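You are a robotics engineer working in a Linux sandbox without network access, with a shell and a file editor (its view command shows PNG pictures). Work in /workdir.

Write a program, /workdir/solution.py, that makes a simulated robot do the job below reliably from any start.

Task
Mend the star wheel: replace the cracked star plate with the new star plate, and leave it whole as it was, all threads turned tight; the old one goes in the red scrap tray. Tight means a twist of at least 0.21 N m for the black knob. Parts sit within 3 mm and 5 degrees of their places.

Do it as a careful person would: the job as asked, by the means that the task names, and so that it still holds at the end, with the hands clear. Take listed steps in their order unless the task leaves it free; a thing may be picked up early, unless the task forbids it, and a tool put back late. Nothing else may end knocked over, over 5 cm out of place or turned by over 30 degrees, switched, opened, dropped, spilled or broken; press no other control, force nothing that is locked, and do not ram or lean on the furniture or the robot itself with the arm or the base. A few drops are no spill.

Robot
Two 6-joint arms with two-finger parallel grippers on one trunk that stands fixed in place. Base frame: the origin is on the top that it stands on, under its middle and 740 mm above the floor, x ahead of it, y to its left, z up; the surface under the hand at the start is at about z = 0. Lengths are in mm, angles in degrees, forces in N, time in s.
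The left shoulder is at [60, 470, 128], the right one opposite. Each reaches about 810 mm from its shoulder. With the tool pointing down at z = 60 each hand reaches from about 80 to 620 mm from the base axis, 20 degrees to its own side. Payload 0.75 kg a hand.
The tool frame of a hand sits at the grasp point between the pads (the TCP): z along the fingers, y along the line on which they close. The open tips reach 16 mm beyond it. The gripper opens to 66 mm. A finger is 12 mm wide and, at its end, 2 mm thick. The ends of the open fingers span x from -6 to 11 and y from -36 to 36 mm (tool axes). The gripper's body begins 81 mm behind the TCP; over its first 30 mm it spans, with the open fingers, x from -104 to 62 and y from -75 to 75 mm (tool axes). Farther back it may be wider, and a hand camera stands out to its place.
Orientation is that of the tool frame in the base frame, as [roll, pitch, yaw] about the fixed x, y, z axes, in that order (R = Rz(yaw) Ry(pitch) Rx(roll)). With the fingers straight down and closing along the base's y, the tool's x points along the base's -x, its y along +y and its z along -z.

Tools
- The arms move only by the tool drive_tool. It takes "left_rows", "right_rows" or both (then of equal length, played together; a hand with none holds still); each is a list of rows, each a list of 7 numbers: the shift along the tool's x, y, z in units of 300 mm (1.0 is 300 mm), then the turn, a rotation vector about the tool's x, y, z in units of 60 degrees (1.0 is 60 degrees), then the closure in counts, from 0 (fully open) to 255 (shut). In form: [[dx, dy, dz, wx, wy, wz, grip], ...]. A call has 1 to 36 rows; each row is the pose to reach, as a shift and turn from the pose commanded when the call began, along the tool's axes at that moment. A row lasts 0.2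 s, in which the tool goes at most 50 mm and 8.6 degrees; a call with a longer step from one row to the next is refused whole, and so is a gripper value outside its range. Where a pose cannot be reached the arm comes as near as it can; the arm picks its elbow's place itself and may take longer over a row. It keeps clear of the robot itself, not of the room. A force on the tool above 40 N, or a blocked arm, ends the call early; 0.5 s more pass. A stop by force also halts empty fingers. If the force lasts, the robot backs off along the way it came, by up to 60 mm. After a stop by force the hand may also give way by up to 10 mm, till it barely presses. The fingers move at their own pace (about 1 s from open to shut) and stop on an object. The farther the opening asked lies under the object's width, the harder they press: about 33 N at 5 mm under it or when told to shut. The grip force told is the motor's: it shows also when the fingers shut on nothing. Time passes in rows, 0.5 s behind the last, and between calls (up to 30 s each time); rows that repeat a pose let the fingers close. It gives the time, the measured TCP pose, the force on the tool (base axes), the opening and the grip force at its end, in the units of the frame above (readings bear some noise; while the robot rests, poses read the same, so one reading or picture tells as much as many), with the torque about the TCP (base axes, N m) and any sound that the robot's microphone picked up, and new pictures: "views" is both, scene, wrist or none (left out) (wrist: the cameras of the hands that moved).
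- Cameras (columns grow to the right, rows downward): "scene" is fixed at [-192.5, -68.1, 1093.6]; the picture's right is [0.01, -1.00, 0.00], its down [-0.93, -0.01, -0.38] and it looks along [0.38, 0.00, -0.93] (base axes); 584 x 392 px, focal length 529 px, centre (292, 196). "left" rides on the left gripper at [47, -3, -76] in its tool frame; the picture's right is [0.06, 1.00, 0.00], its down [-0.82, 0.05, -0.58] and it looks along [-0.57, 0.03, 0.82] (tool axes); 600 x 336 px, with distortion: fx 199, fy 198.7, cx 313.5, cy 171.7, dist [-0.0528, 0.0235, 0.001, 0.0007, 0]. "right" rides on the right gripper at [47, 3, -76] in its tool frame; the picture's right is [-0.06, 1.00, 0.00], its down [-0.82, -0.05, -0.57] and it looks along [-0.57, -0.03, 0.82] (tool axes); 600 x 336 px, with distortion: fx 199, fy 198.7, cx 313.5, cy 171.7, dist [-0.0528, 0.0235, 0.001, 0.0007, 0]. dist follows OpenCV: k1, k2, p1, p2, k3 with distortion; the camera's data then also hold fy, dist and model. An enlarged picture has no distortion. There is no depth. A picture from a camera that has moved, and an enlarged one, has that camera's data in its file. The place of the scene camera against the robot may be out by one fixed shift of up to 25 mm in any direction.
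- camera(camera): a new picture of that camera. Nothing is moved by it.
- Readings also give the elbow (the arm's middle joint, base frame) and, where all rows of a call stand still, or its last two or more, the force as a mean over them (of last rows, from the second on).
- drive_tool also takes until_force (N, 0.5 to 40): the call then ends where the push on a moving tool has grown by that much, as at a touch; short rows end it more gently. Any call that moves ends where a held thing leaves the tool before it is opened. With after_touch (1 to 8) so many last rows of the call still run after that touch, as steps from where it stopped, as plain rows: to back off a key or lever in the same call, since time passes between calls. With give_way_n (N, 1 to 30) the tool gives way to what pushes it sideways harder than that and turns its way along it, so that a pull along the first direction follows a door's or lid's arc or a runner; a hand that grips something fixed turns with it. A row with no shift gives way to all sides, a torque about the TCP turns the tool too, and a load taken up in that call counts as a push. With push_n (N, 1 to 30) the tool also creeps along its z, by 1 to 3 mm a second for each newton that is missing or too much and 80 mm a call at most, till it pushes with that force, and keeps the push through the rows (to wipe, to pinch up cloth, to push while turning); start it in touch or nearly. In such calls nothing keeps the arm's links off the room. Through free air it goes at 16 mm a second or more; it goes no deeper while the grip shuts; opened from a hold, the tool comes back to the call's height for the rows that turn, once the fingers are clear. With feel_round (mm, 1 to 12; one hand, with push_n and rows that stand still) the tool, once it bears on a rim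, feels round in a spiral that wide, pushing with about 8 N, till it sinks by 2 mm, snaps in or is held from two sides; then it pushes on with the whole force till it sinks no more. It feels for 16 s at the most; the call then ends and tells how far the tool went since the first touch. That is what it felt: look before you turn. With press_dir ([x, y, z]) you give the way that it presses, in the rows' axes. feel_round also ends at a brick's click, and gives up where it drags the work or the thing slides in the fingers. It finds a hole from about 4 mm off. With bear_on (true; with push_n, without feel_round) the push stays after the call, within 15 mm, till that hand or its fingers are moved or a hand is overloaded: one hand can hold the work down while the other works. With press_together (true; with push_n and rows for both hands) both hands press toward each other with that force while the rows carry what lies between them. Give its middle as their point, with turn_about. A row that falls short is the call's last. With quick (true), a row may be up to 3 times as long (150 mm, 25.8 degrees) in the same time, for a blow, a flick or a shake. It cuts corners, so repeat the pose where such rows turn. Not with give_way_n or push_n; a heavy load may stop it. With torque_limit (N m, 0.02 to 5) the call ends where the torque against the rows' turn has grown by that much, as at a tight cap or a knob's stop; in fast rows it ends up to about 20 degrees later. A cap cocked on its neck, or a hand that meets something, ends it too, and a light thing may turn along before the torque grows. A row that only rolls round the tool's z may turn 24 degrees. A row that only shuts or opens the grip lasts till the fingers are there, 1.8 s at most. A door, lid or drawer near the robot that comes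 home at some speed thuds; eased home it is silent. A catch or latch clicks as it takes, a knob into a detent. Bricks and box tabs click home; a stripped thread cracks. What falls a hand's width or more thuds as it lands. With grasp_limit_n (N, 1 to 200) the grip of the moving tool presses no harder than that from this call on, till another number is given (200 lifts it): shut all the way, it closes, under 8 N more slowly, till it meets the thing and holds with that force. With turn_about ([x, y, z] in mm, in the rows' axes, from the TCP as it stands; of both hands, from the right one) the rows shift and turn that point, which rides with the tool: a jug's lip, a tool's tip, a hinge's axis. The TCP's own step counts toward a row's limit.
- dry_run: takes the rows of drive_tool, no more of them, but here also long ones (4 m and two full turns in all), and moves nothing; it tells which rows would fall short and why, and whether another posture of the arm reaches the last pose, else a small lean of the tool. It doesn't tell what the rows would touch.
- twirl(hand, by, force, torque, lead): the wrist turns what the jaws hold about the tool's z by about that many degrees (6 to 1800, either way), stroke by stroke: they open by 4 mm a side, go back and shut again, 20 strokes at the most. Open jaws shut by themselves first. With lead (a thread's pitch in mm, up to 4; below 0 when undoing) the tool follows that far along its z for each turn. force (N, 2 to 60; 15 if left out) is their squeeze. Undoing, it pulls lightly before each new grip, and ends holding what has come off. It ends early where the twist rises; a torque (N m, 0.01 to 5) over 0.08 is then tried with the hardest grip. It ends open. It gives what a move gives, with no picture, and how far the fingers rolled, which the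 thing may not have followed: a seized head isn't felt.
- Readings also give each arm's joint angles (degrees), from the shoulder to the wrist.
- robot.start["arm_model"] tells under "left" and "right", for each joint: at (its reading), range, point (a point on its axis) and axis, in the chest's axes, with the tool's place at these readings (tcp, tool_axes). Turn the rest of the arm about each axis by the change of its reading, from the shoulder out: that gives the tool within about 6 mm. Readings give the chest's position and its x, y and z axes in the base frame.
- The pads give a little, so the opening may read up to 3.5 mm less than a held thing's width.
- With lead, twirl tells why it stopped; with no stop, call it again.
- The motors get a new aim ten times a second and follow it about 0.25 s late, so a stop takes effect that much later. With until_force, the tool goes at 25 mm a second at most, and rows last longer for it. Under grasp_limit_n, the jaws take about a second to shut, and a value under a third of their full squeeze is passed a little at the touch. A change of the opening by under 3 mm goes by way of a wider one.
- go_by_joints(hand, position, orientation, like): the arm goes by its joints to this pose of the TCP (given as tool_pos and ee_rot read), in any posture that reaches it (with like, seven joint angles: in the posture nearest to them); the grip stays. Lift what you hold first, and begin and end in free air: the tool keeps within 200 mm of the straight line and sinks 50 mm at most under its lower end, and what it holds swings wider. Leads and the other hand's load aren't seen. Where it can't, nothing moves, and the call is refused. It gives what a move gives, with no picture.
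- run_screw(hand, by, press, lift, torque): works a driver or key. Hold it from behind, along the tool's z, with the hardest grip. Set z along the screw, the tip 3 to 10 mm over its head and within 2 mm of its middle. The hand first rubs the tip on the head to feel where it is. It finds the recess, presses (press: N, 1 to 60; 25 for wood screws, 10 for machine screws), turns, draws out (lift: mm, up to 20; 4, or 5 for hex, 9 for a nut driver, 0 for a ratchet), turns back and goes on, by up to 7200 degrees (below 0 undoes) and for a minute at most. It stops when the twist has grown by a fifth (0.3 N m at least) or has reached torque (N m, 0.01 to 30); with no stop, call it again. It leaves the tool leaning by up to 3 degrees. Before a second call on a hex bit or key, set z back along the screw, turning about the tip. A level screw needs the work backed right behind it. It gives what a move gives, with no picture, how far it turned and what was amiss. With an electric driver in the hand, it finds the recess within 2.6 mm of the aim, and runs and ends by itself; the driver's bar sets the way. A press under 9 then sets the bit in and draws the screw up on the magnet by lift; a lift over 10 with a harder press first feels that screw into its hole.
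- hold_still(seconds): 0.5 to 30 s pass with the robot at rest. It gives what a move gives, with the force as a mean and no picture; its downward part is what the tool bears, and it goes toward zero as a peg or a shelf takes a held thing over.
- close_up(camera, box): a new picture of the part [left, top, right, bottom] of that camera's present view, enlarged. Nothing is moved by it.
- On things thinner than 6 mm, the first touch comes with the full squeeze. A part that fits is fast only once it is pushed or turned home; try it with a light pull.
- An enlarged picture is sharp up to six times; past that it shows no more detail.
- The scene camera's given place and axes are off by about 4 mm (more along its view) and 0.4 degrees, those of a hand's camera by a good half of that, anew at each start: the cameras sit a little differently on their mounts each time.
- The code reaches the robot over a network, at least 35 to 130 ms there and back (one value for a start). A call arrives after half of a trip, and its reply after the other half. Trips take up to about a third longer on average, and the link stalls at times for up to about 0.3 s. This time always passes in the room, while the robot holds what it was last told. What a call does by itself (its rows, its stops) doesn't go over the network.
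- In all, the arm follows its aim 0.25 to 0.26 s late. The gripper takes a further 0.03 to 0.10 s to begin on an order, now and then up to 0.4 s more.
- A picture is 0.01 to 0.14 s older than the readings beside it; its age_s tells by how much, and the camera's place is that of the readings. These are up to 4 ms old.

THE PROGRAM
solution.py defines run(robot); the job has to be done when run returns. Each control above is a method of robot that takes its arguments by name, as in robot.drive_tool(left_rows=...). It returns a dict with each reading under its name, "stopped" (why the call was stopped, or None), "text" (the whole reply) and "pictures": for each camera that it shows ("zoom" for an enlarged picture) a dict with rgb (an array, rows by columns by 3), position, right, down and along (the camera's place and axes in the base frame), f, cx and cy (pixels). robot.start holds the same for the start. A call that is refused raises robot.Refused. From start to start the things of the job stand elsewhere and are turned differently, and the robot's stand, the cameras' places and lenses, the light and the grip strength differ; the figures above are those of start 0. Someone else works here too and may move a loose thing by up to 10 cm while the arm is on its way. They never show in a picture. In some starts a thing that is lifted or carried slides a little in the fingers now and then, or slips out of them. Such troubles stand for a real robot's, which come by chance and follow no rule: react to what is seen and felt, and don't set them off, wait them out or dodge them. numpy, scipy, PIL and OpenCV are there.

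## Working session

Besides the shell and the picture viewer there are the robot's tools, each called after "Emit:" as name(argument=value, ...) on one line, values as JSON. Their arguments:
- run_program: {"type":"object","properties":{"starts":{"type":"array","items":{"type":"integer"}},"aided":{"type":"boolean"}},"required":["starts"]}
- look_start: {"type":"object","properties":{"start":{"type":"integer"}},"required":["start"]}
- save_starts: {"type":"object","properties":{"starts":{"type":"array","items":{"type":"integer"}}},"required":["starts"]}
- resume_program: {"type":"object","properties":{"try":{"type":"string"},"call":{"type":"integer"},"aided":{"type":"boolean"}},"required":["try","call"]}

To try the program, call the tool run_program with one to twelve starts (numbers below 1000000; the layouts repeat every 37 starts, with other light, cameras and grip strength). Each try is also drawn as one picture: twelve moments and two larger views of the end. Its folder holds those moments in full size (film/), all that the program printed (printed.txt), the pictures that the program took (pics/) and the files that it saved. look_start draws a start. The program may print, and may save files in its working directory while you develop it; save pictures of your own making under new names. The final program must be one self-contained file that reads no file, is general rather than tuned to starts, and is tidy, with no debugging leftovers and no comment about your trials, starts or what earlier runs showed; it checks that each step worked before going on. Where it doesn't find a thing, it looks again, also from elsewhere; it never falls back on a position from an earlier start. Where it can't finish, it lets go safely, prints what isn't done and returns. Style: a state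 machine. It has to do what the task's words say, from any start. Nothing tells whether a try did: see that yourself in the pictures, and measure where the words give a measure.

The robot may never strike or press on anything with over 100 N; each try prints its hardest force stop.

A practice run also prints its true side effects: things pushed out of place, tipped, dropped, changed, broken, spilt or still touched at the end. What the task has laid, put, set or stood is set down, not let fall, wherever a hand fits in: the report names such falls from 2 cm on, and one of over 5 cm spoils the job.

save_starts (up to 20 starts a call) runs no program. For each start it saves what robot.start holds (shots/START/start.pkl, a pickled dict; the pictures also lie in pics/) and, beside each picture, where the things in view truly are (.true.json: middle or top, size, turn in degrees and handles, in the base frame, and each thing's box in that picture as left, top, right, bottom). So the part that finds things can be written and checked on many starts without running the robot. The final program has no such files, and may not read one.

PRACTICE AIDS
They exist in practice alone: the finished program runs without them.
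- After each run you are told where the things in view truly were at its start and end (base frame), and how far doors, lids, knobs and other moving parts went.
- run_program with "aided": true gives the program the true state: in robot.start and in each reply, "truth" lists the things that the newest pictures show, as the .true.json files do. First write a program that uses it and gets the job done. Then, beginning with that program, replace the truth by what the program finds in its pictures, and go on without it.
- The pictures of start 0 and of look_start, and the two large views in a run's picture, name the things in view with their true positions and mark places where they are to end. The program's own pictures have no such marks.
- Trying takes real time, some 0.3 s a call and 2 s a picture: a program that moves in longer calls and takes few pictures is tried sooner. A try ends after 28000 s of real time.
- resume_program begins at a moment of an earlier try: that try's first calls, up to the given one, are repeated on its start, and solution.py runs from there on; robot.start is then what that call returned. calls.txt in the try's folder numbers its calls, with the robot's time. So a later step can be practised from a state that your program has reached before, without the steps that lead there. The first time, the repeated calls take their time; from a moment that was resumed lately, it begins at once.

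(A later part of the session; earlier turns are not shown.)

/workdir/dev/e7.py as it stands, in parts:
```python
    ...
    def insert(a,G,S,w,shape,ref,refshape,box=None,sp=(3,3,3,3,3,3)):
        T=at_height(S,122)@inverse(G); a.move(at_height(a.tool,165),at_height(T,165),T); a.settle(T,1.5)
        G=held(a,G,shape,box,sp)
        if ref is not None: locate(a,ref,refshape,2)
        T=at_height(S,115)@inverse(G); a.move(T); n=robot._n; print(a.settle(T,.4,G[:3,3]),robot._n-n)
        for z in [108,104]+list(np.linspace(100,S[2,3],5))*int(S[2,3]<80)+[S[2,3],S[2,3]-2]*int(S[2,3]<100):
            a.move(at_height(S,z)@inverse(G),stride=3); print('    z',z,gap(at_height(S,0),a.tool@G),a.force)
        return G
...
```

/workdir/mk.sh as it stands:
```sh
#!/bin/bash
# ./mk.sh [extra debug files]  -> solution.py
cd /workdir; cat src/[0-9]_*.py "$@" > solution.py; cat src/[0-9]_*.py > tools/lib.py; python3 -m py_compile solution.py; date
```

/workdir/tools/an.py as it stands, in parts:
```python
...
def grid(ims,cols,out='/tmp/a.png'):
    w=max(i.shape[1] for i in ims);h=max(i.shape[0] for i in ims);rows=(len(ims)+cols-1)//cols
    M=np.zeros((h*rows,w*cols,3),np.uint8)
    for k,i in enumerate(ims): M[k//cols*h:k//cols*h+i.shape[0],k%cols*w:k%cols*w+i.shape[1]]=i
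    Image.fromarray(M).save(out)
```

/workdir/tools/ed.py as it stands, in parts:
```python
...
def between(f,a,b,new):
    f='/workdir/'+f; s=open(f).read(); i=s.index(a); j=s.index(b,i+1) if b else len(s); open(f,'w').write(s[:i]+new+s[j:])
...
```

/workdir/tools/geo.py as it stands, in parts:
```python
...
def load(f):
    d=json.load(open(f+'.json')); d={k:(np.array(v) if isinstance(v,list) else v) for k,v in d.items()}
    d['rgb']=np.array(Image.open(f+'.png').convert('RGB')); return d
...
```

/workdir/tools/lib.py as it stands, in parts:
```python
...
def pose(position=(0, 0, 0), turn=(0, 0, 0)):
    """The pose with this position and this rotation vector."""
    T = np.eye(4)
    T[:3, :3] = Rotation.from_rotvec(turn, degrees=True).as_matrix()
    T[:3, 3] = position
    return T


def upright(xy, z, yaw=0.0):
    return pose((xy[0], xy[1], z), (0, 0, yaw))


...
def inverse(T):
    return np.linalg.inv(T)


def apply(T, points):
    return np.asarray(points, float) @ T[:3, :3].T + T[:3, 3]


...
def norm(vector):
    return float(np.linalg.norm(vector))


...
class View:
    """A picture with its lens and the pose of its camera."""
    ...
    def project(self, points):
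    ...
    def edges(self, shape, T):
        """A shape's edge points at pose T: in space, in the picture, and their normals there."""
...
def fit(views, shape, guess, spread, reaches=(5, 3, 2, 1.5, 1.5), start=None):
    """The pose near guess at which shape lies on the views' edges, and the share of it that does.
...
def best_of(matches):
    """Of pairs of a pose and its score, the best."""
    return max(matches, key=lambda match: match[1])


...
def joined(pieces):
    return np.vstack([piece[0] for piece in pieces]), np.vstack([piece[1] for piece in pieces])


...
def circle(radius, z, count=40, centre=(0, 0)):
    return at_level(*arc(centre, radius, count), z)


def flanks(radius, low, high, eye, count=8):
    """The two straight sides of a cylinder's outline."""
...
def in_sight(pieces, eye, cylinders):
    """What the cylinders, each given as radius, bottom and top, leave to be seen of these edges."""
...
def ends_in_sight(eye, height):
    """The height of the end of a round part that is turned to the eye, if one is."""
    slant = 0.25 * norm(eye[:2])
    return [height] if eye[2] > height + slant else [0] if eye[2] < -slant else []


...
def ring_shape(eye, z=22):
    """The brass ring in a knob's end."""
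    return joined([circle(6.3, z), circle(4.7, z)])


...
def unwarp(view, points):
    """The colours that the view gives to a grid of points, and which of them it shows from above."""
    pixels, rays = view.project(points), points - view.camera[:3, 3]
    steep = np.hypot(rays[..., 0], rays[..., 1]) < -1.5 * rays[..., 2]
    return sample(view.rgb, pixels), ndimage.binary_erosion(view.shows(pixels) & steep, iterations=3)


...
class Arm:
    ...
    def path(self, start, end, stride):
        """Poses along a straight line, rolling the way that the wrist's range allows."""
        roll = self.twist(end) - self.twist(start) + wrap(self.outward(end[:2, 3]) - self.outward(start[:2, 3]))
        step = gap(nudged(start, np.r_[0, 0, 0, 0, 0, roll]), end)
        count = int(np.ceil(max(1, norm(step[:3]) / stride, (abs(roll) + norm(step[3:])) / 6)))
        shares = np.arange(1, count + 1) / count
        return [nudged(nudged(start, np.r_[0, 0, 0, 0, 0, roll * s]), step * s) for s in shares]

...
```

```bash
cd /workdir && sed -n 330,600p src/8_job.py; cat dev/dbg2.py dev/drop.py; cat tools/rep.sh tools/ed.py tools/resume.py
```

```text
        for twist in (0, 70):
            unseen = (self.scene.table.elbow_room > 0) & (PLAN[..., 0] > 30)
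            for _ in range(20):
                xy, _ = peak(-distance_from(part.middle) - 1e4 * ~unseen)
                arm = self.arm_for(xy)
                arm.jaws(66)
                arm.travel(arm.vantage(np.maximum(xy, (150, -np.inf)), 285, 20, twist))
                view = arm.look(np.r_[xy, 20], 330)
                if self.spot_plate(view, xy) if part.kind is PLATE else self.spot_small_part(view):
                    return self.begin_task
                unseen &= distance_from(xy) > 80
                if part.kind is not PLATE:
                    view.hide(apply(self.wheel, circle(70, KNOB_SEAT)[0]))
                    unseen &= room_in(plan(view, 0)[1]) < 25
        self.trouble = f"the {part.name} is nowhere to be seen"
        return self.give_up

    def give_up(self):
        with contextlib.suppress(Setback):
            if self.arm.holding and self.arm.comes_free():
                self.put_aside()
        for arm in self.arms:
            with contextlib.suppress(Setback):
                arm.relax()
                arm.jaws(max(arm.width + 12, 36))
                arm.park()
        print(f"Not finished: {self.trouble}. Left to do: {', '.join(map(str, self.tasks)) or 'all of it'}.")

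    # -- looking

    @staticmethod
    def lookouts(arm):
        """Poses from which the hand's camera covers its half of the table."""
        side = np.sign(arm.shoulder[1])
        return [hand_down((x, side * y), 250, side * yaw)
                for x, y, yaw in ((270, 480, 0), (260, 270, 0), (160, 250, 0), (60, 240, 0), (170, 170, -90))]

    def sight_blue_plate(self, arm):
        """The blue plate's pose in the tool's frame, from several of the arm's postures."""
        for lookout in reversed(self.lookouts(arm)):
            arm.travel(lookout)
            image, seen = plan(arm.look(), KNOB_SEAT)
            blue = is_blue(image) & seen & (PLAN[..., 0] < 380)
            xy, share = peak(ndimage.gaussian_filter(blue.astype(float), 40 / CELL))
            if share < 0.25:
                continue
            sightings = []
            for twist, z in ((0, 200), (50, 170), (-50, 170)):
                arm.travel(arm.vantage(xy, z, 45, twist))
                view = arm.look()
                plate, share = fit_blue_plate(view, xy, UPPER_SEAT)
                if share > 0.6 and lean(plate) < 12:
                    xy = plate[:2, 3]
                    sightings.append((arm, arm.joints, inverse(arm.tool) @ knobs_aligned(view, plate)))
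            if len(sightings) > 1:
                return sightings
        raise Setback("the star wheel is not to be seen")

    def sight_wheel(self):
        """Put the arm's pose right by how its camera sees the uppermost plate, or else the hub."""
        shape, known = self.scene.landmark()
        view = self.arm.look()
        for span in (4, 20):
            seen, share = seek(view, shape, known, span, (6, 6, 6, 2, 2, 2))
            if share > 0.55:
                return self.arm.correct(known @ inverse(seen) @ self.arm.tool)
        raise Setback("the wheel does not look as it should")

    def sight_part(self, guess, span):
        """Look for the part within span of guess, and note its pose if it is there."""
        part, kind = self.part, self.part.kind
        if part.on_studs and (part.seated or kind is not PLATE):
            self.sight_wheel()
        view = self.arm.look(apply(guess, (0, 0, 0.7 * kind.height)), kind.across)
        seen, share = seek(view, kind.shape, guess, span, kind.spread)
        if share > 0.5:
            part.pose = seen
        return share > 0.5

    def sight_load(self):
        """See how the part sits in the hand."""
        arm, part, kind = self.arm, self.part, self.part.kind
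        if not arm.holding:
            raise Setback(f"the {part.name} has slipped out")
        view = arm.look(apply(arm.tool @ part.grip, (0, 0, 0.7 * kind.height)), kind.across)
        view.camera = arm.mount
        found = []
        for tip in sorted(range(-49, 50, 7), key=abs):
            found.append(seek(view, kind.shape, pose(turn=(0, tip, 0)) @ part.grip, 7, kind.spread_held))
            if found[-1][1] > 0.7:
                break
        grip, share = best_of(found)
        if share < 0.5:
            raise Setback(f"the {part.name} is not to be seen in the hand")
        part.grip, part.pose = grip, arm.tool @ grip

    def sight_tray(self):
        """Find the tray anew, looking past the plate if that is in the hand."""
        arm, scene = self.arm, self.scene
        for _ in range(3):
            views = []
            for twist in (50, -50, 0):
                arm.travel(nudged(arm.vantage(scene.tray[:2, 3], 230, 60 * arm.holding), np.r_[0, 0, 0, 0, 0, twist]))
                views.append(arm.look())
                if arm.holding:
                    views[-1].hide(apply(arm.tool @ self.part.grip, circle(PLATE_RADIUS + 3, 5)[0]))
            tray, red = match_tray(views)
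            if red < 0.15:
                raise Setback("the tray is not to be seen")
            moved, scene.tray = norm(gap(scene.tray, tray)[:2]), tray
            if moved < 12:
                break

    def spot_plate(self, view, xy):
        """Tell whether the view shows the lost plate near xy, and note its pose."""
        part, scene = self.part, self.scene
        others = [other.pose for other in scene.parts if other.kind is PLATE and other is not part]
        top = STUD_TOP + 15 if norm(xy - self.wheel[:2, 3]) < 180 else 40
        T = find_plate(view, xy, part is scene.blue, others, top)
        if T is not None:
            part.pose = turned(T, 60 * round(wrap(heading(part.seat[:, 0]) - heading(T[:, 0])) / 60))
            if part is scene.new and lean(T) < 3 and T[2, 3] < STAND_TOP + 8:
                part.spot = np.r_[T[:2, 3], STAND_TOP * (T[2, 3] > STAND_TOP / 2)]
                scene.stand = T[:2, 3] if part.spot[2] else scene.stand
        return T is not None

    def spot_small_part(self, view):
        """Tell whether the view shows the lost spacer or knob, and note its pose."""
        part, kind, blobs = self.part, self.part.kind, []
        others = [other.middle for other in self.scene.parts if other.kind is not PLATE and other is not part]
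        for x, y, radius, top in [(0, 0, np.inf, 0), *self.scene.things(part)]:
            if radius > 40 and (top == 0 or 15 < top < STUD_TOP):
                scores = match_blobs(view, top + 14) * (distance_from((x, y)) < radius) * (self.scene.table.elbow_room > 0)
                for _ in range(10):
                    xy, score = peak(scores)
                    scores[distance_from(xy) < 22] = 0
                    if score > 0.42 and all(norm(np.r_[xy, top + 14] - other) > 18 for other in others):
                        blobs.append((np.r_[xy, top], score))
        for place, _ in sorted(blobs, key=lambda blob: -blob[1])[:10]:
            T = identify(self.arm.look(place + (0, 0, 14), 70), kind, place)
            if T is not None and all(norm(kind.middle(T) - other) > 14 for other in others):
                part.pose = T
                return True
        return False

    def measure_knob(self):
        """See how high the knob stands on its stud."""
        knob = self.part
        self.sight_wheel()
        view = self.arm.look(apply(knob.pose, (0, 0, KNOB.height)), KNOB.across)
        guess = at_height(knob.seat, knob.pose[2, 3])
        seen, share = seek(view, ring_shape, guess, 4, (0.4, 0.4, 4, 0.3, 0.3, 0.1))
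        if share < 0.55:
            raise Setback("the knob is not on its stud")
        knob.pose = upright(seen[:2, 3], seen[2, 3])

    # -- handling

    def nearest_arm(self, xy):
        return min(self.arms, key=lambda arm: norm(arm.shoulder - xy[:2]))

    def arm_for(self, xy):
        """Go on with the task's arm if it reaches a part at xy, or else with the nearest."""
        arm = self.task.arm
        if norm(arm.shoulder - xy[:2]) - self.part.kind.hold[0, 3] > arm.reach(40):
            arm = self.nearest_arm(xy)
        if arm is not self.arm:
            self.arm.park()
            self.arm = arm
        return arm

    def shut(self):
        arm, part = self.arm, self.part
        arm.jaws(0)
        if not part.kind.widths[0] < arm.width < part.kind.widths[1]:
            raise Setback(f"the fingers have missed the {part.name}")
        part.grip = inverse(arm.tool) @ part.pose

    def well_held(self):
        """Whether the part sits straight enough in the hand to be mounted."""
        grip = self.part.grip
        return grip[2, 2] < 0 and (lean(grip) < 3 and norm(grip[:2, 3]) < 2 if self.part.kind is KNOB else lean(grip) < 8)

    def let_go(self, distance):
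        """Open the hand without pressing, and draw it back."""
        self.arm.relax()
        self.part.grip = None
        self.arm.jaws(self.part.kind.opening)
        self.arm.move(self.arm.tool @ pose((0, 0, -distance)), stride=10)

    def set_down(self, spot):
        arm, part = self.arm, self.part
        place, _ = self.scene.placing(arm, part, inverse(part.grip), spot)
        arm.travel(raised(place, 45) @ inverse(part.grip))
        self.sight_load()
        arm.settle(raised(place, 40) @ inverse(part.grip), 1.0, 8)
        arm.touch_down(place @ inverse(part.grip))
        part.pose = place
        self.let_go(55)

    def put_aside(self):
        """Set down what the hand holds without knowing how it sits there."""
        arm, part = self.arm, self.part
        arm.move(at_height(arm.tool, max(arm.tool[2, 3], 145)), stride=5)
        place, _ = self.scene.placing(arm, part, part.kind.hold, part.spot)
        arm.travel(raised(place, 45) @ part.kind.hold)
        arm.touch_down(place @ part.kind.hold, above=20)
        part.pose = place
        self.let_go(55)

    def enter(self, target):
        """Lower the part onto the studs' tips, and tell whether it went over them."""
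        arm, part = self.arm, self.part
        arm.move(target, stride=3)
        self.sight_load()
        there = arm.tool @ part.grip
        return there[2, 3] < STUD_TOP - 2.5 and lean(there) < 3

    def on_knob(self, twist):
        xy, z = self.part.pose[:2, 3], self.part.pose[2, 3]
        return upright(xy, z, self.arm.outward(xy) + twist) @ KNOB.hold

    def clasp_knob(self, twist):
        self.measure_knob()
        target = self.on_knob(twist)
        if self.arm.tool[2, 3] > target[2, 3] + 8:
            self.arm.settle(at_height(target, self.arm.tool[2, 3]), 1.5, 3)
            self.arm.move(target, stride=5, until_force=18)
        self.arm.settle(target, 0.9)
        self.shut()

    def swing_back(self, twist):
        self.arm.relax()
        self.arm.jaws(KNOB.opening)
        self.arm.roll(self.arm.twist(self.arm.tool) - twist)

    def start_thread(self, target):
        """Set the knob on its stud, give it a stroke, and tell whether the thread has taken."""
        arm = self.arm
        arm.touch_down(target, above=3.5)
        arm.roll(arm.twist(arm.tool) + SWING, sink=STROKE_TRAVEL, torque_limit=0.25)
        arm.relax()
        return not arm.comes_free()

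    def tighten(self):
        """Turn the seated knob on in small steps, and tell whether it got tight."""
        arm, torques = self.arm, [0.0]
        while len(torques) < 14 and arm.twist(arm.tool) > -SWING - 4:
            arm.roll(3)
            torques.append(arm.torque)
            if min(torques[-2:]) > TIGHT - 0.05 and np.mean(torques[-2:]) > TIGHT:
                arm.lead[5] = 0  # so that relaxing does not turn it back
                return True
        return False


def run(robot):
    Job(robot).run()


import pickle, traceback, io, zlib, time, sys
np.set_printoptions(suppress=True,precision=2,linewidth=200)
LOG=[]; SEEKS=[]
_look=Arm.look
def look(self,*a,**k):
    v=_look(self,*a,**k)
    LOG.append(dict(side=self.side,rgb=cv2.imencode('.png',v.rgb.astype(np.uint8))[1],cam=v.camera,focal=v.focal,centre=v.centre,dist=v.dist,read=self.read,tool=self.tool,joints=self.joints,offsets=self.offsets,mount=self.mount,width=self.width,n=self.robot._n,hidden=cv2.imencode('.png',v.hidden)[1],by=sys._getframe(1).f_code.co_name))
    v.k=len(LOG)-1
    return v
Arm.look=look
_note=Arm.note
def note(self,r,aimed=None):
    out=_note(self,r,aimed)
    known=('tool_pos','ee_rot','wrist_force','wrist_torque','width','grasp_force','joint angles','elbow','chest','joints allow','mean force','clock','stops so far','taken')
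    extra=[l[:110] for l in r['text'].split('\n') if not any(k in l.split(':')[0] for k in known)]
    print('      .',self.robot._n,r['clock'],self.side[0],self.tool[:3,3],'tw',round(self.twist(self.tool)),'ln',round(lean(self.tool),1),'w',self.width,'F',r[self.side+'_wrist_force'],self.torque)
    if extra and r is not self.robot.start: print('   !!',self.robot._n,r['clock'],self.side,self.tool[:3,3],self.width,extra)
    return out
Arm.note=note
_seek=seek
def seek(view,shape,guess,span,spread):
    T,s=_seek(view,shape,guess,span,spread)
    print('    seek',getattr(view,'k',None),sys._getframe(1).f_code.co_name,shape.__name__,round(s,2),gap(guess,T),'->',T[:3,3],round(lean(T),1))
    SEEKS.append((getattr(view,'k',None),sys._getframe(1).f_code.co_name,shape.__name__,view.camera,guess,span,spread,T,s))
    return T,s
def tilt_of(T): return round(float(np.degrees(np.arccos(np.clip(T[2,2],-1,1)))))
_identify=identify
def identify(view,kind,place):
    t=time.time(); T=_identify(view,kind,place)
    print('    IDENT',view.k,place,None if T is None else (kind.middle(T),tilt_of(T)),round(time.time()-t,1))
    SEEKS.append((view.k,'identify',kind.shape.__name__,place,T))
    return T
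_find_plate=find_plate
def find_plate(view,*a):
    t=time.time(); T=_find_plate(view,*a)
    print('    FINDP',view.k,a[0],None if T is None else (PLATE.middle(T),tilt_of(T)),round(time.time()-t,1))
    SEEKS.append((view.k,'find_plate',a,T))
    return T
def shared(rb): return dict(rb=rb,PLATE=PLATE,SPACER=SPACER,KNOB=KNOB,PH=PLATE.hold,SH=SPACER.hold,KH=KNOB.hold,Arm=Arm,Chain=Chain,Part=Part,Task=Task,Scene=Scene,Table=Table)
def dump(job,state):
    rb=job.arms[0].robot; ids={id(v):k for k,v in shared(rb).items()}
    f=io.BytesIO(); p=pickle.Pickler(f); 
    class Pk(pickle.Pickler):
        def persistent_id(self,o): return ids.get(id(o))
    Pk(f).dump((job.__dict__,state)); open(f'state_{rb._n+BASE}.z','wb').write(zlib.compress(f.getvalue()))
RESUME=None; BASE=0
def hook(job,name): pass
def jobrun(robot):
    rb=robot
    if RESUME:
        class Up(pickle.Unpickler):
            def persistent_load(self,k): return shared(rb)[k]
        d,name=Up(io.BytesIO(zlib.decompress(RESUME))).load()
        self=Job.__new__(Job); self.__dict__=d; state=getattr(self,name)
    else:
        self=Job(robot); state=self.prepare
    while state:
        print('STATE',state.__name__,rb._n,self.task if self.tasks else '',self.part.spot if self.tasks and state.__name__=='lay' else '',
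              (self.part.middle,tilt_of(self.part.pose),'hold',180-tilt_of(self.task.hold)) if state.__name__=='pick' else '')
        if state.__name__=='search':
            found={}
            for c in ('scene',self.arm.side):
                for t in rb.camera(camera=c).get('truth',[]):
                    if 'centre' in t and self.part.name.split()[0] in t['name'] and not any(norm(o.middle-t['centre'])<9 for o in self.scene.parts if o is not self.part): found[tuple(t['centre'])]=t.get('tilt')
            print('   TRUTH',self.part.name,found,'last',self.part.middle)
        if state.__name__ in ('search','begin_task'): dump(self,state.__name__)
        hook(self,state.__name__)
        try: state=state()
        except Setback as e:
            self.trouble=str(e); print('SETBACK',rb._n,str(e)[:75],[f.name for f in traceback.extract_tb(e.__traceback__)][1:4]); state=self.recover
_run=jobrun
def run(robot):
    out=sys.stdout; sys.stdout=open('out.txt','w',buffering=1)
    try: _run(robot)
    except Exception: print(traceback.format_exc()[-1500:]); out.write('EXC\n')
    sys.stdout=out
    pickle.dump((LOG,SEEKS),open('log.pkl','wb'))

# practice only: lets go of carried parts at random moments
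DROP=dict(left=None,rng=None,seen=set())
CHANCE=dict(knob=0.3,spacer=0.35,blue=0.4,cracked=0.4,new=0.4)
def hook(job,name):
    rb=job.arms[0].robot
    if DROP['rng'] is None:
        DROP['rng']=np.random.default_rng(int(np.asarray(job.arms[0].lens['rgb']).astype(np.int64).sum())+BASE)
        real=rb.drive_tool
        def drive_tool(**kw):
            key=[k for k in kw if k.endswith('_rows')][0]; rows=kw[key]
            if DROP['left'] is None or rows[0][6]!=255:
                DROP['left']=None; return real(**kw)
            if DROP['left']>=len(rows):
                DROP['left']-=len(rows); return real(**kw)
            k=int(DROP['left']); DROP['left']=None
            g=int(255*(1-(job.arm.width+9)/66))
            new=[list(r) for r in rows[:k+5]]
            new+=[list(new[-1]) for _ in range(min(36,k+5)-len(new))]
            for r in new[k:]: r[6]=g
            print('   DROP',job.task,'row',k,'of',len(rows))
            real(**{key:new}); r=real(**{key:[[0]*6+[255]]}); r['stopped']='the held thing left the tool'; return r
        rb.drive_tool=drive_tool
    if name=='lift' and id(job.task) not in DROP['seen']:
        DROP['seen'].add(id(job.task)); DROP.setdefault('keep',[]).append(job.task)
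        if DROP['rng'].random()<CHANCE[job.part.name.split()[0]]: DROP['left']=DROP['rng'].uniform(3,42)
#!/bin/bash
for d in /workdir/runs/$1*; do echo "== $(basename $d) tasks done: $(grep -c 'STATE end_task' $d/out.txt)"; grep -e SETBACK -e DROP -e TRUTH -e Error -e 'Not fin' -e mended -e 'IDENT.*array' -e 'FINDP.*array' $d/out.txt | sed -e 's/array//g;s/\.0\([,)]\)/\1/g;s/  */ /g;s/\(\.[0-9]\)[0-9]/\1/g' | cut -c1-${3:-170} | head -${2:-14}; done; date
def sub(f,a,b,n=1):
    f='/workdir/'+f; s=open(f).read(); assert s.count(a)>=1,(f,a); assert n==0 or s.count(a)==n,(f,a,s.count(a)); open(f,'w').write(s.replace(a,b))
def between(f,a,b,new):
    f='/workdir/'+f; s=open(f).read(); i=s.index(a); j=s.index(b,i+1) if b else len(s); open(f,'w').write(s[:i]+new+s[j:])
G,V,S,T,A,J=['src/'+n for n in ('1_geom.py','2_view.py','3_shapes.py','4_table.py','5_arm.py','8_job.py')]; P,C='src/6_parts.py','src/7_scene.py'
import sys,base64,glob
d,n=sys.argv[1],int(sys.argv[2])
open('/workdir/dev/res.py','w').write(f"\nimport base64\nBASE={n}\nRESUME=base64.b64decode('{base64.b64encode(open(f'/workdir/runs/{d}/state_{n}.z','rb').read()).decode()}')\n")
```

```bash
cd /workdir && ls runs | tail -30 | tr '\n' ' '; tools/rep.sh 019 9 150
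```

```text
015_start7 016_start1 016_start10 016_start20 016_start7 017_start0 017_start11 017_start12 017_start15 017_start17 017_start19 017_start2 017_start3 017_start4 017_start6 017_start8 017_start9 018_start12 019_start0 019_start1 019_start10 019_start12 019_start13 019_start2 019_start3 019_start4 019_start5 019_start6 019_start7 019_start8 == 019_start0 tasks done: 4
 DROP knob to the table row 16 of 23
SETBACK 277 the held thing left the tool ['lay', 'set_down', 'travel']
 TRUTH knob {(365, 370, 11): 180, (401, 352, 14): 90} last [340.5 395.8 104.5]
 IDENT 81 [364. 372. 0.] (([359.1, 374. , 29.4]), 178) 0.5
 TRUTH knob {(365, 370, 11): 180, (401, 352, 14): 90} last [359.1 374. 29.4]
 IDENT 85 [364. 372. 0.] (([366.2, 371.5, -0.8 ]), 1) 0.5
SETBACK 308 stopped in row 5 (left hand): the force on the tool changed by as much as w ['pick', 'move', 'follow']
 TRUTH knob {(365, 370, 11): 180, (401, 352, 14): 90} last [365.2 369.4 4.2]
 IDENT 90 [364. 372. 0.] (([366.3, 371.1, -1.9]), 1) 0.5
== 019_start1 tasks done: 0
 DROP knob to the table row 21 of 23
SETBACK 117 the held thing left the tool ['lay', 'set_down', 'travel']
 TRUTH knob {(109, 383, 14): 90} last [367.4 458.3 51.5]
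 IDENT 101 [186. -20. 0.] (([190.0, -6.9, 22.9]), 178) 0.8
 TRUTH knob {(109, 383, 14): 90} last [190.0 -6.9 22.9]
 IDENT 106 [234. 48. 0.] (([229.6, 48.9, 26.8]), 178) 0.5
 TRUTH knob {(109, 383, 14): 90} last [229.6 48.9 26.8]
 IDENT 110 [214. 40. 50.] (([214.8, 31.9, 30.4]), 179) 0.5
SETBACK 230 the left hand cannot reach [254. 9. 82.] ['pick', 'travel', 'move']
== 019_start10 tasks done: 9
 DROP new plate to the wheel row 1 of 2
SETBACK 473 the held thing left the tool ['mount', 'settle', 'play']
 TRUTH new plate {(125, 100, 55): 0} last [126.2 102.2 120.9]
 FINDP 131 [126. 102.] (([126.9, 102.5, 55.4]), 0) 0.4
 DROP spacer to the wheel row 15 of 18
SETBACK 537 the held thing left the tool ['mount', 'travel', 'move']
 TRUTH spacer {(174, 146, 26): 0} last [160.0 105.3 141.5]
 IDENT 158 [120. 104. 0.] (([120.9, 104.6, 22.2]), 3) 0.6
 TRUTH spacer {(174, 146, 26): 0} last [120.9 104.6 22.2]
== 019_start12 tasks done: 4
 DROP knob to the table row 18 of 26
SETBACK 189 the held thing left the tool ['lay', 'set_down', 'travel']
 TRUTH knob {(248, 200, 11): 0} last [308.5 225.3 128.0]
 IDENT 59 [254. 202. 0.] (([251.7, 201.9, 6.3 ]), 0) 0.6
 DROP blue plate to the table row 23 of 31
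SETBACK 326 the held thing left the tool ['lay', 'set_down', 'travel']
 TRUTH blue plate {(247, 487, 24): 14} last [261.5 549.6 119.5]
 FINDP 93 [262. 550.] (([248.8, 492.4, 24.2]), 14) 0.2
 DROP spacer to the table row 18 of 25
== 019_start13 tasks done: 15
 DROP knob to the table row 8 of 21
SETBACK 191 the held thing left the tool ['lay', 'set_down', 'travel']
 TRUTH knob {(242, 232, 11): 0} last [304.9 323.8 152.9]
 IDENT 62 [244. 230. 0.] (([242.2, 227.0, 9.0]), 0) 0.6
 DROP knob to the table row 9 of 21
SETBACK 295 the held thing left the tool ['lay', 'set_down', 'travel']
 TRUTH knob {(251, 249, 11): 0} last [304.1 369.5 154.5]
 IDENT 91 [252. 242. 0.] (([251.9, 244.8, 10.3]), 1) 0.7
 DROP blue plate to the table row 1 of 30
== 019_start2 tasks done: 7
 DROP knob to the table row 1 of 2
 DROP blue plate to the table row 18 of 23
SETBACK 288 the held thing left the tool ['lay', 'set_down', 'travel']
 TRUTH blue plate {(251, 352, 5): 0} last [248.3 368.3 45.8]
 FINDP 86 [248. 368.] (([251.7, 352.2, 4.9]), 0) 0.4
 DROP spacer to the table row 21 of 22
SETBACK 345 the held thing left the tool ['lay', 'set_down', 'travel']
 TRUTH spacer {(538, 405, 9): 90} last [335.9 447.3 53.4]
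 IDENT 103 [530. 398. 0.] (([539.6, 398.6, 7.0]), 91) 0.7
== 019_start3 tasks done: 2
 DROP knob to the table row 17 of 21
SETBACK 282 the held thing left the tool ['lay', 'set_down', 'travel']
 TRUTH knob {(121, 283, 13): 60} last [239.1 502.6 50.5]
 IDENT 97 [120. 284. 0.] (([121.5 , 287.8, 18.8]), 89) 0.9
 TRUTH knob {(121, 283, 13): 60} last [121.5 287.8 18.8]
 IDENT 104 [118. 280. 0.] (([113.5 , 281.0, 16.0]), 87) 0.4
 TRUTH knob {(121, 283, 13): 60} last [113.5 281.0 16.0]
 IDENT 111 [118. 282. 0.] (([113.8, 281.8 , 15.7 ]), 88) 0.6
 TRUTH knob {(121, 283, 13): 60} last [113.8 281.8 15.7 ]
== 019_start4 tasks done: 7
 DROP knob to the table row 0 of 1
SETBACK 200 the held thing left the tool ['lay', 'set_down', 'touch_down']
 DROP spacer to the table row 15 of 18
SETBACK 408 the held thing left the tool ['lay', 'set_down', 'travel']
 TRUTH spacer {(363, 332, 16): 0} last [357.5 329.3 57.2 ]
 IDENT 113 [362. 330. 0.] (([359.4, 330.6, 8.3]), 1) 0.5
 TRUTH spacer {(413, 283, 16): 0} last [359.2 328.3 12.2]
 IDENT 118 [414. 280. 0.] (([409.9, 282. , 10.5]), 0) 1.4
SETBACK 465 the right hand cannot reach [141. 102. 125.] ['pick', 'travel', 'move']
== 019_start5 tasks done: 7
 DROP blue plate to the table row 1 of 2
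SETBACK 303 the held thing left the tool ['lay', 'set_down', 'settle']
 TRUTH blue plate {(260, 376, 5): 0} last [256.8 378.9 41.5]
 FINDP 87 [256. 378.] (([257.3, 374.9, 4.7 ]), 0) 0.2
 DROP spacer to the table row 13 of 24
SETBACK 361 the held thing left the tool ['lay', 'set_down', 'travel']
 TRUTH spacer {(247, 378, 19): 90} last [337.0 411.5 154.9]
 IDENT 104 [244. 374. 0.] (([242.6, 377.3, 16.6]), 90) 0.6
 DROP spacer to the table row 0 of 2
== 019_start6 tasks done: 17
 DROP spacer to the table row 0 of 9
SETBACK 352 the held thing left the tool ['lay', 'set_down', 'touch_down']
 TRUTH spacer {(425, 331, 9): 90} last [410.7 380.9 31.1 ]
 IDENT 104 [428. 334. 0.] (([429.5, 334.2, 7.0]), 90) 0.8
 DROP cracked plate to the tray row 1 of 12
SETBACK 446 the held thing left the tool ['scrap', 'sight_tray', 'travel']
 TRUTH cracked plate {(175, 50, 55): 0} last [167.6 -89.2 187.4]
 FINDP 126 [150. -12.] (([179.1, 51.0, 55.3]), 0) 1.1
SETBACK 607 the spacer is not seated ['check_seat']
== 019_start7 tasks done: 0
 DROP knob to the table row 24 of 33
SETBACK 116 the held thing left the tool ['lay', 'set_down', 'travel']
 TRUTH knob {(171, 466, 11): 180} last [278.5 599.0 150.1]
 IDENT 40 [178. 472. 0.] (([178.7, 470.9, 3.2]), 0) 0.7
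SETBACK 145 row 1 steps farther than a row can; nothing moved ['lay', 'set_down', 'settle']
 TRUTH knob {(274, 607, 13): 60} last [280. 598. 11.]
 IDENT 108 [198. -24. 0.] (([202.5, -14.2, 20.4]), 178) 0.6
SETBACK 248 stopped in row 11 (left hand): the force on the tool passed its limit at 47 ['pick', 'travel', 'move']
 TRUTH knob {(274, 607, 13): 60} last [202.5 -14.2 20.4]
== 019_start8 tasks done: 0
 DROP knob to the table row 23 of 27
SETBACK 115 the held thing left the tool ['lay', 'set_down', 'travel']
 TRUTH knob {(478, 466, 11): 180} last [345.2 371.6 54.8]
 IDENT 61 [486. 462. 0.] (([482.6 , 461.8, 15.2]), 93) 0.7
SETBACK 153 stopped in row 13 (left hand): the force on the tool passed its limit at 40 ['pick', 'travel', 'move']
 TRUTH knob {(478, 466, 11): 180} last [482.6 461.8 15.2]
 IDENT 64 [488. 464. 0.] (([489.7, 464.1, -1.2]), 1) 0.6
SETBACK 178 stopped in row 2 (left hand): the force on the tool passed its limit at 45 ['pick', 'settle', 'play']
 TRUTH knob {(478, 466, 11): 180} last [491.1 464.6 3.5]
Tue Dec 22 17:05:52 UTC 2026
```

```bash
cd /workdir && cat tools/an.py tools/spots.py tools/mkset.py; ls runs/019_start6; du -sh runs; df -h . | tail -1
```

```text
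import sys,glob,pickle,json; sys.path.insert(0,'/workdir/tools')
from lib import *
from PIL import Image
np.set_printoptions(suppress=True,precision=2,linewidth=200)
def loadlog(d):
    L,m=pickle.load(open(glob.glob(f'/workdir/runs/{d}/log.pkl')[0],'rb'))
    for e in L:
        v=View.__new__(View); v.rgb=cv2.imdecode(e['rgb'],1).astype(np.float32); v.camera=e['cam']; v.focal=e['focal']; v.centre=e['centre']; v.dist=e['dist']; e['v']=v; v.hidden=cv2.imdecode(e['hidden'],0) if 'hidden' in e else np.zeros(v.rgb.shape[:2],np.uint8)
    return L
def draw(v,items=(),s=1,crop=None):
    im=cv2.resize(v.rgb.astype(np.uint8),None,fx=s,fy=s,interpolation=cv2.INTER_CUBIC)
    for it,c in zip(items,[(255,0,0),(0,255,0),(255,255,0),(255,0,255),(0,255,255)]*5):
        uv=v.edges(*it)[1] if isinstance(it,tuple) else v.project(np.array(it,float).reshape(-1,3))
        for u in uv:
            x,y=int((u[0]+.5)*s),int((u[1]+.5)*s)
            if s>1.5 or not isinstance(it,tuple): cv2.circle(im,(x,y),1,c,-1)
            elif 0<=x<im.shape[1] and 0<=y<im.shape[0]: im[y,x]=c
    if crop: im=im[int(crop[1]*s):int(crop[3]*s),int(crop[0]*s):int(crop[2]*s)]
    return im
def grid(ims,cols,out='/tmp/a.png'):
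    w=max(i.shape[1] for i in ims);h=max(i.shape[0] for i in ims);rows=(len(ims)+cols-1)//cols
    M=np.zeros((h*rows,w*cols,3),np.uint8)
    for k,i in enumerate(ims): M[k//cols*h:k//cols*h+i.shape[0],k%cols*w:k%cols*w+i.shape[1]]=i
    Image.fromarray(M).save(out)
import sys; sys.path.insert(0,'/workdir/tools')
from an import *
import types,time
def build(d):
    s=int(d.split('start')[1])%37
    L=loadlog(d); vs=[e['v'] for e in L if e.get('by')=='survey'] or [e['v'] for e in L[10:20]]
    tr=json.load(open(glob.glob(f'/workdir/shots/{s}/pics/*scene*.true.json')[0])); tr=tr if isinstance(tr,list) else tr['things']
    W=np.array([t for t in tr if t['name']=='blue star plate'][0]['centre'][:2])
    class R: start=pickle.load(open(f'/workdir/shots/{s}/start.pkl','rb'))
    arms=[Arm(R,'right'),Arm(R,'left')]
    tray,_=match_tray(vs)
    plates = [match_plate(view, upright(view.camera[:2, 3], STAND_TOP), 280) for view in vs]
    new, score = best_of((T, score * (norm(T[:2, 3] - W) > 130)) for T, score in plates)
    print(d,new[:3,3],round(score,2),[t['centre'] for t in tr if t['name']=='new star plate'])
    sc=Scene(arms,upright(W,0),tray,new,vs)
    for p in sorted(sc.upper, key=lambda part: -part.kind.radius): p.spot=sc.free_spot(p,[arms[1]])
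    return sc,vs
if __name__=='__main__':
  ims=[]
  for d in sys.argv[1:]:
    sc,vs=build(d)
    M=np.zeros(PLAN.shape[:2]+(3,)); best=np.full(PLAN.shape[:2],1e9)
    for v in vs:
        im,seen=plan(v,0); dd=np.where(seen,distance_from(v.camera[:3,3]),1e9); M[dd<best]=im[dd<best]; best=np.minimum(best,dd)
    M[sc.table.bare]*=(0.75,1,0.75); M[sc.table.elbow_room==0]*=(1,.5,1); M=M.astype(np.uint8)
    px=lambda p: tuple(((p[:2]-PLAN[0,0])/CELL).astype(int).tolist())
    for p in sc.upper:
        cv2.circle(M,px(p.spot),int(p.kind.radius/CELL),(255,0,0),1)
    a=sc.arms[1]
    print([(round(sc.handiest(a,p,p.pose,p.kind.hold,p.kind.fits_every)[1]),round(sc.placing(a,p,p.kind.hold,p.spot)[1]),setattr(p,'pose',upright(p.spot,0)))[:2] for p in reversed(sc.upper)])
    cv2.circle(M,px(sc.free_spot(sc.upper[0],[a,a],True)),4,(0,0,255),-1)
    cv2.circle(M,px(sc.free_spot(sc.upper[0],[a,sc.arms[0]],True)),4,(0,0,0),-1)
    ims.append(M[:300:-1])
  grid(ims,4)
# collects identify() views with the truth of the search they belong to -> /tmp/ident_RUN.pkl
import sys,re; sys.path.insert(0,'/workdir/tools')
from an import *
out=[]
for d in sorted(glob.glob(f'/workdir/runs/{sys.argv[1]}_*')):
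    d=d.split('/')[-1]; L=loadlog(d); truth=None; seen=[]
    for l in open(f'/workdir/runs/{d}/out.txt'):
        if 'TRUTH' in l: truth=eval(l[l.index('{'):l.index('}')+1]); name=l.split()[1]
        if 'IDENT' in l:
            k=int(l.split()[1]); place=np.array([float(x) for x in l[l.index('[')+1:l.index(']')].split()]); v=L[k]['v']
            t=[(c,tl) for c,tl in truth.items() if norm(np.array(c)-place-(0,0,14))<22]
            key=np.r_[place,v.camera[:3,3]/4]
            if any(norm(key-s)<8 for s in seen): continue
            seen.append(key); out.append((d,k,name,place,t[0] if t else None,v.__dict__))
pickle.dump(out,open(f'/workdir/dev/ident_{sys.argv[1]}.pkl','wb')); print(len(out),sum(o[4] is not None for o in out))
calls.txt
film
film.png
log.pkl
out.txt
pics
printed.txt
solution.py
state_123.z
state_201.z
state_273.z
state_304.z
state_334.z
state_358.z
state_362.z
state_397.z
state_428.z
state_452.z
state_457.z
state_47.z
state_496.z
state_532.z
state_570.z
state_612.z
state_620.z
state_658.z
state_696.z
state_728.z
state_830.z
state_917.z
3.6G	runs
/dev/vda        252G  6.2G   76G   8% /
```

```bash
cd /workdir && cat > /tmp/m.py <<'E'
import sys; sys.path.insert(0,'/workdir/tools')
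from an import *
D=pickle.load(open('/workdir/dev/ident_019.pkl','rb'))
ims=[]
for d,k,name,place,t,vd in D:
    if t is None: continue
    v=View.__new__(View); v.__dict__=vd
    u=v.project(np.array(t[0],float)); h=int(v.focal[0]*30/norm(v.camera[:3,3]-t[0]))
    im=cv2.getRectSubPix(v.rgb.astype(np.uint8),(2*h,2*h),tuple(map(float,u))); im=cv2.resize(im,(160,160),interpolation=cv2.INTER_AREA)
    cv2.putText(im,f"{d[9:]}:{k} {t[1]}",(2,12),0,0.4,(255,0,0),1); ims.append(im)
grid(ims,8)
E
python3 /tmp/m.py
```

```text
(no output)
```

View /tmp/a.png

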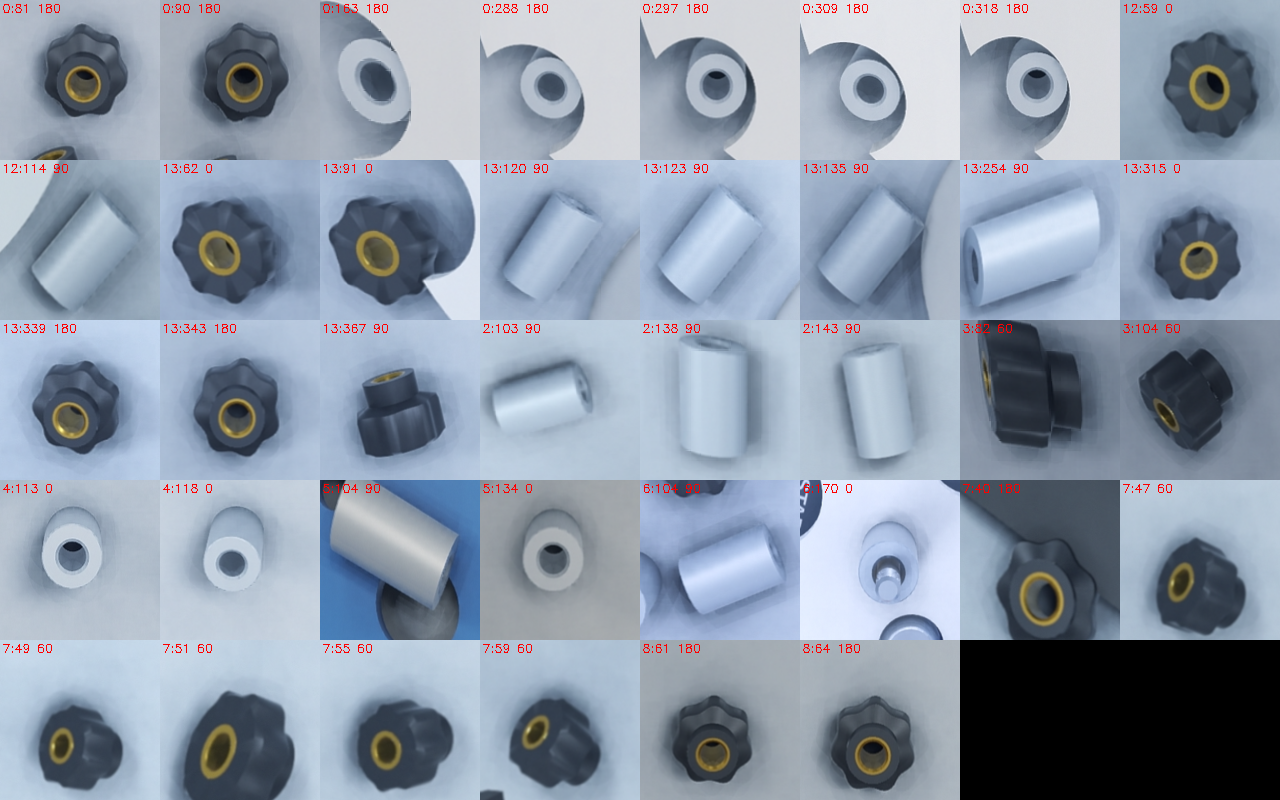

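```bash
cd /workdir && python3 - <<'E'
import sys; sys.path.insert(0,'tools')
from ed import *
between(S,'def ring_shape','def holes_shape','''def ring_shape(eye):
    """The brass ring in a knob's top."""
    return joined([circle(6.3, 22), circle(4.7, 22)])


def knob_shape(eye):
    """A knob. Its lobed head passes for a cylinder only from the side."""
    pieces = [circle(8.5, 0)] + flanks(8.5, 0, 7.3, eye, 10)
    if norm(eye[:2]) > 2 * abs(eye[2] - 11):
        pieces += [circle(13, 22, 24)] + flanks(14, 10, 21, eye, 4)
    rings = [ring_shape(eye) if z else joined([circle(5.8, 0), circle(4.0, 1)]) for z in ends_in_sight(eye, 22)]
    return joined([in_sight(pieces, eye, [(8.5, 0, 10), (14, 10, 21.5)])] + rings)


''')
E
./mk.sh dev/dbg2.py; cat > /tmp/k.py <<'E'
import sys,time; sys.path.insert(0,'/workdir/tools')
from an import *
D=pickle.load(open('/workdir/dev/ident_019.pkl','rb'))
def resting(place,yaw,tilt): 
    return upright(place,place[2]+{0:11,180:11,60:13,90:14}[tilt],yaw)@pose(turn=(0,tilt,0))@pose((0,0,-11))
def match_knob(view,guess,span,show=False):
    """The best match of a painted knob among level shifts of guess by up to span."""
    middle=apply(guess,(0,0,11)); eye=view.camera[:3,3]; step=0.6
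    line=np.arange(-span-24,span+24,step)
    image,_=unwarp(view,middle+np.stack(np.meshgrid(line,line,[0]),-1)[:,:,0])
    stamp=np.ones((80,80,3),np.float32)
    local=apply(inverse(guess),eye)
    layers=[([(8.5,0),(8.5,10)],(.4,.4,.4)),([(8.5,7.3),(14,11),(14,19.5),(11,22)],(.4,.4,.4))]+[([(6,z)],(.9,.7,.2)) for z in (0,22) if (local[2]-z)*(z-11)>0]
    for circles,colour in layers:
        rays=apply(guess,joined([circle(*c) for c in circles])[0])-eye
        flat=(eye+rays*(middle[2]-eye[2])/rays[:,2:]-middle)[:,:2]
        cv2.fillConvexPoly(stamp,cv2.convexHull(np.round((flat+24)/step).astype(np.int32)),colour)
    _,score,_,at=cv2.minMaxLoc(cv2.matchTemplate(image/np.median(image,(0,1)),stamp,cv2.TM_CCOEFF_NORMED))
    return pose((*(np.array(at)*step-span),0))@guess,score
if __name__=='__main__':
  neg=[]
  for d,k,name,place,t,vd in D:
    if name!='knob' and t is None and k%4: continue
    v=View.__new__(View); v.__dict__=vd
    t0=time.time()
    r={tilt:best_of(match_knob(v,resting(place,yaw,tilt),16) for yaw in range(0,360,12 if tilt%180 else 360)) for tilt in (0,60,90,180)}
    if t is not None and name=='knob':
        o=[]
        for tilt,(T,s) in r.items():
            F,sh=fit([v],knob_shape,T,(4,4,6,3,3,10),(8,6,4,3,2,2)); o.append(f"{tilt}: {s:.2f} {sh:.2f} n{len(v.edges(knob_shape,F)[0])} dz{F[2,3]-T[2,3]:.0f}")
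        print(d[9:],k,t[1],'|'.join(o))
    else: neg.append((round(max(s for T,s in r.values()),2),d[9:],k,name,place))
  print(time.time()-t0); neg.sort(key=lambda n:-n[0]); print(len(neg)); [print(n) for n in neg[:40:2]]
E
python3 /tmp/k.py
```

```text
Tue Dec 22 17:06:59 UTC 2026
0 81 180 0: 0.87 0.76 n80 dz-0|60: 0.85 0.55 n108 dz-1|90: 0.83 0.73 n79 dz0|180: 0.86 0.85 n140 dz15
0 90 180 0: 0.86 0.95 n80 dz-11|60: 0.85 0.64 n112 dz-1|90: 0.83 0.67 n81 dz-1|180: 0.85 0.95 n140 dz13
12 59 0 0: 0.87 1.00 n80 dz-4|60: 0.85 0.38 n112 dz1|90: 0.80 0.49 n79 dz2|180: 0.84 0.27 n140 dz-4
13 62 0 0: 0.86 0.99 n80 dz-2|60: 0.82 0.55 n106 dz0|90: 0.77 0.37 n155 dz3|180: 0.83 0.39 n140 dz1
13 91 0 0: 0.79 0.86 n87 dz-0|60: 0.78 0.51 n99 dz2|90: 0.74 0.57 n157 dz0|180: 0.77 0.31 n140 dz0
13 315 0 0: 0.89 1.00 n80 dz-0|60: 0.85 0.47 n112 dz5|90: 0.81 0.55 n159 dz1|180: 0.85 0.39 n140 dz-1
13 339 180 0: 0.87 0.79 n80 dz-0|60: 0.85 0.38 n97 dz-1|90: 0.82 0.61 n157 dz-2|180: 0.88 0.91 n140 dz15
13 343 180 0: 0.88 0.76 n80 dz0|60: 0.87 0.45 n109 dz-3|90: 0.83 0.65 n79 dz3|180: 0.89 0.84 n140 dz18
13 367 90 0: 0.85 0.46 n80 dz-2|60: 0.90 0.56 n153 dz11|90: 0.91 0.86 n79 dz2|180: 0.85 0.52 n140 dz-5
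3 82 60 0: 0.83 0.41 n86 dz1|60: 0.89 0.91 n75 dz4|90: 0.88 0.68 n157 dz4|180: 0.83 0.35 n140 dz4
3 104 60 0: 0.86 0.38 n80 dz1|60: 0.91 0.85 n153 dz3|90: 0.87 0.71 n79 dz6|180: 0.85 0.39 n140 dz5
7 40 180 0: 0.52 0.88 n80 dz-7|60: 0.53 0.34 n112 dz2|90: 0.49 0.40 n83 dz-1|180: 0.54 0.87 n140 dz20
7 47 60 0: 0.86 0.28 n80 dz-0|60: 0.91 0.73 n113 dz5|90: 0.85 0.45 n80 dz-0|180: 0.85 0.28 n140 dz1
7 49 60 0: 0.86 0.34 n92 dz1|60: 0.90 0.75 n110 dz7|90: 0.85 0.25 n140 dz1|180: 0.84 0.29 n140 dz2
7 51 60 0: 0.86 0.23 n80 dz-0|60: 0.90 0.73 n106 dz3|90: 0.83 0.30 n79 dz2|180: 0.84 0.29 n140 dz-1
7 55 60 0: 0.86 0.32 n93 dz1|60: 0.90 0.74 n100 dz5|90: 0.85 0.22 n140 dz2|180: 0.84 0.26 n140 dz1
7 59 60 0: 0.87 0.38 n90 dz-1|60: 0.90 0.80 n114 dz6|90: 0.86 0.38 n157 dz-1|180: 0.84 0.27 n140 dz1
8 61 180 0: 0.88 0.59 n80 dz1|60: 0.87 0.47 n105 dz2|90: 0.85 0.65 n159 dz-2|180: 0.89 0.90 n140 dz12
8 64 180 0: 0.87 0.75 n80 dz-0|60: 0.87 0.57 n113 dz-2|90: 0.85 0.70 n79 dz0|180: 0.87 0.85 n140 dz14
0.2950735092163086
288
(0.88, '0', 104, 'knob', array([342., 398.,   0.]))
(0.87, '3', 163, 'knob', array([166.,  44.,  50.]))
(0.87, '3', 181, 'knob', array([178.,  38.,  50.]))
(0.87, '7', 66, 'knob', array([112., 270.,   0.]))
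(0.86, '13', 88, 'knob', array([256., 336.,   0.]))
(0.86, '3', 172, 'knob', array([170.,  46.,  60.]))
(0.86, '3', 267, 'knob', array([236., 202.,   0.]))
(0.86, '8', 39, 'knob', array([230., 302.,   0.]))
(0.85, '0', 79, 'knob', array([244., 310.,   0.]))
(0.85, '13', 59, 'knob', array([254., 338.,  24.]))
(0.85, '3', 183, 'knob', array([240., 200.,   0.]))
(0.85, '7', 94, 'knob', array([114., 278.,  24.]))
(0.84, '13', 60, 'knob', array([254., 338.,  34.]))
(0.84, '3', 136, 'knob', array([232., 200.,  24.]))
(0.84, '3', 198, 'knob', array([172.,  44.,  60.]))
(0.83, '0', 308, 'spacer', array([246., 306.,  24.]))
(0.83, '13', 89, 'knob', array([254., 340.,  34.]))
(0.83, '3', 266, 'knob', array([232., 200.,  24.]))
(0.83, '7', 105, 'knob', array([156.,  -4.,   0.]))
(0.83, '8', 52, 'knob', array([230., 306.,  24.]))
```

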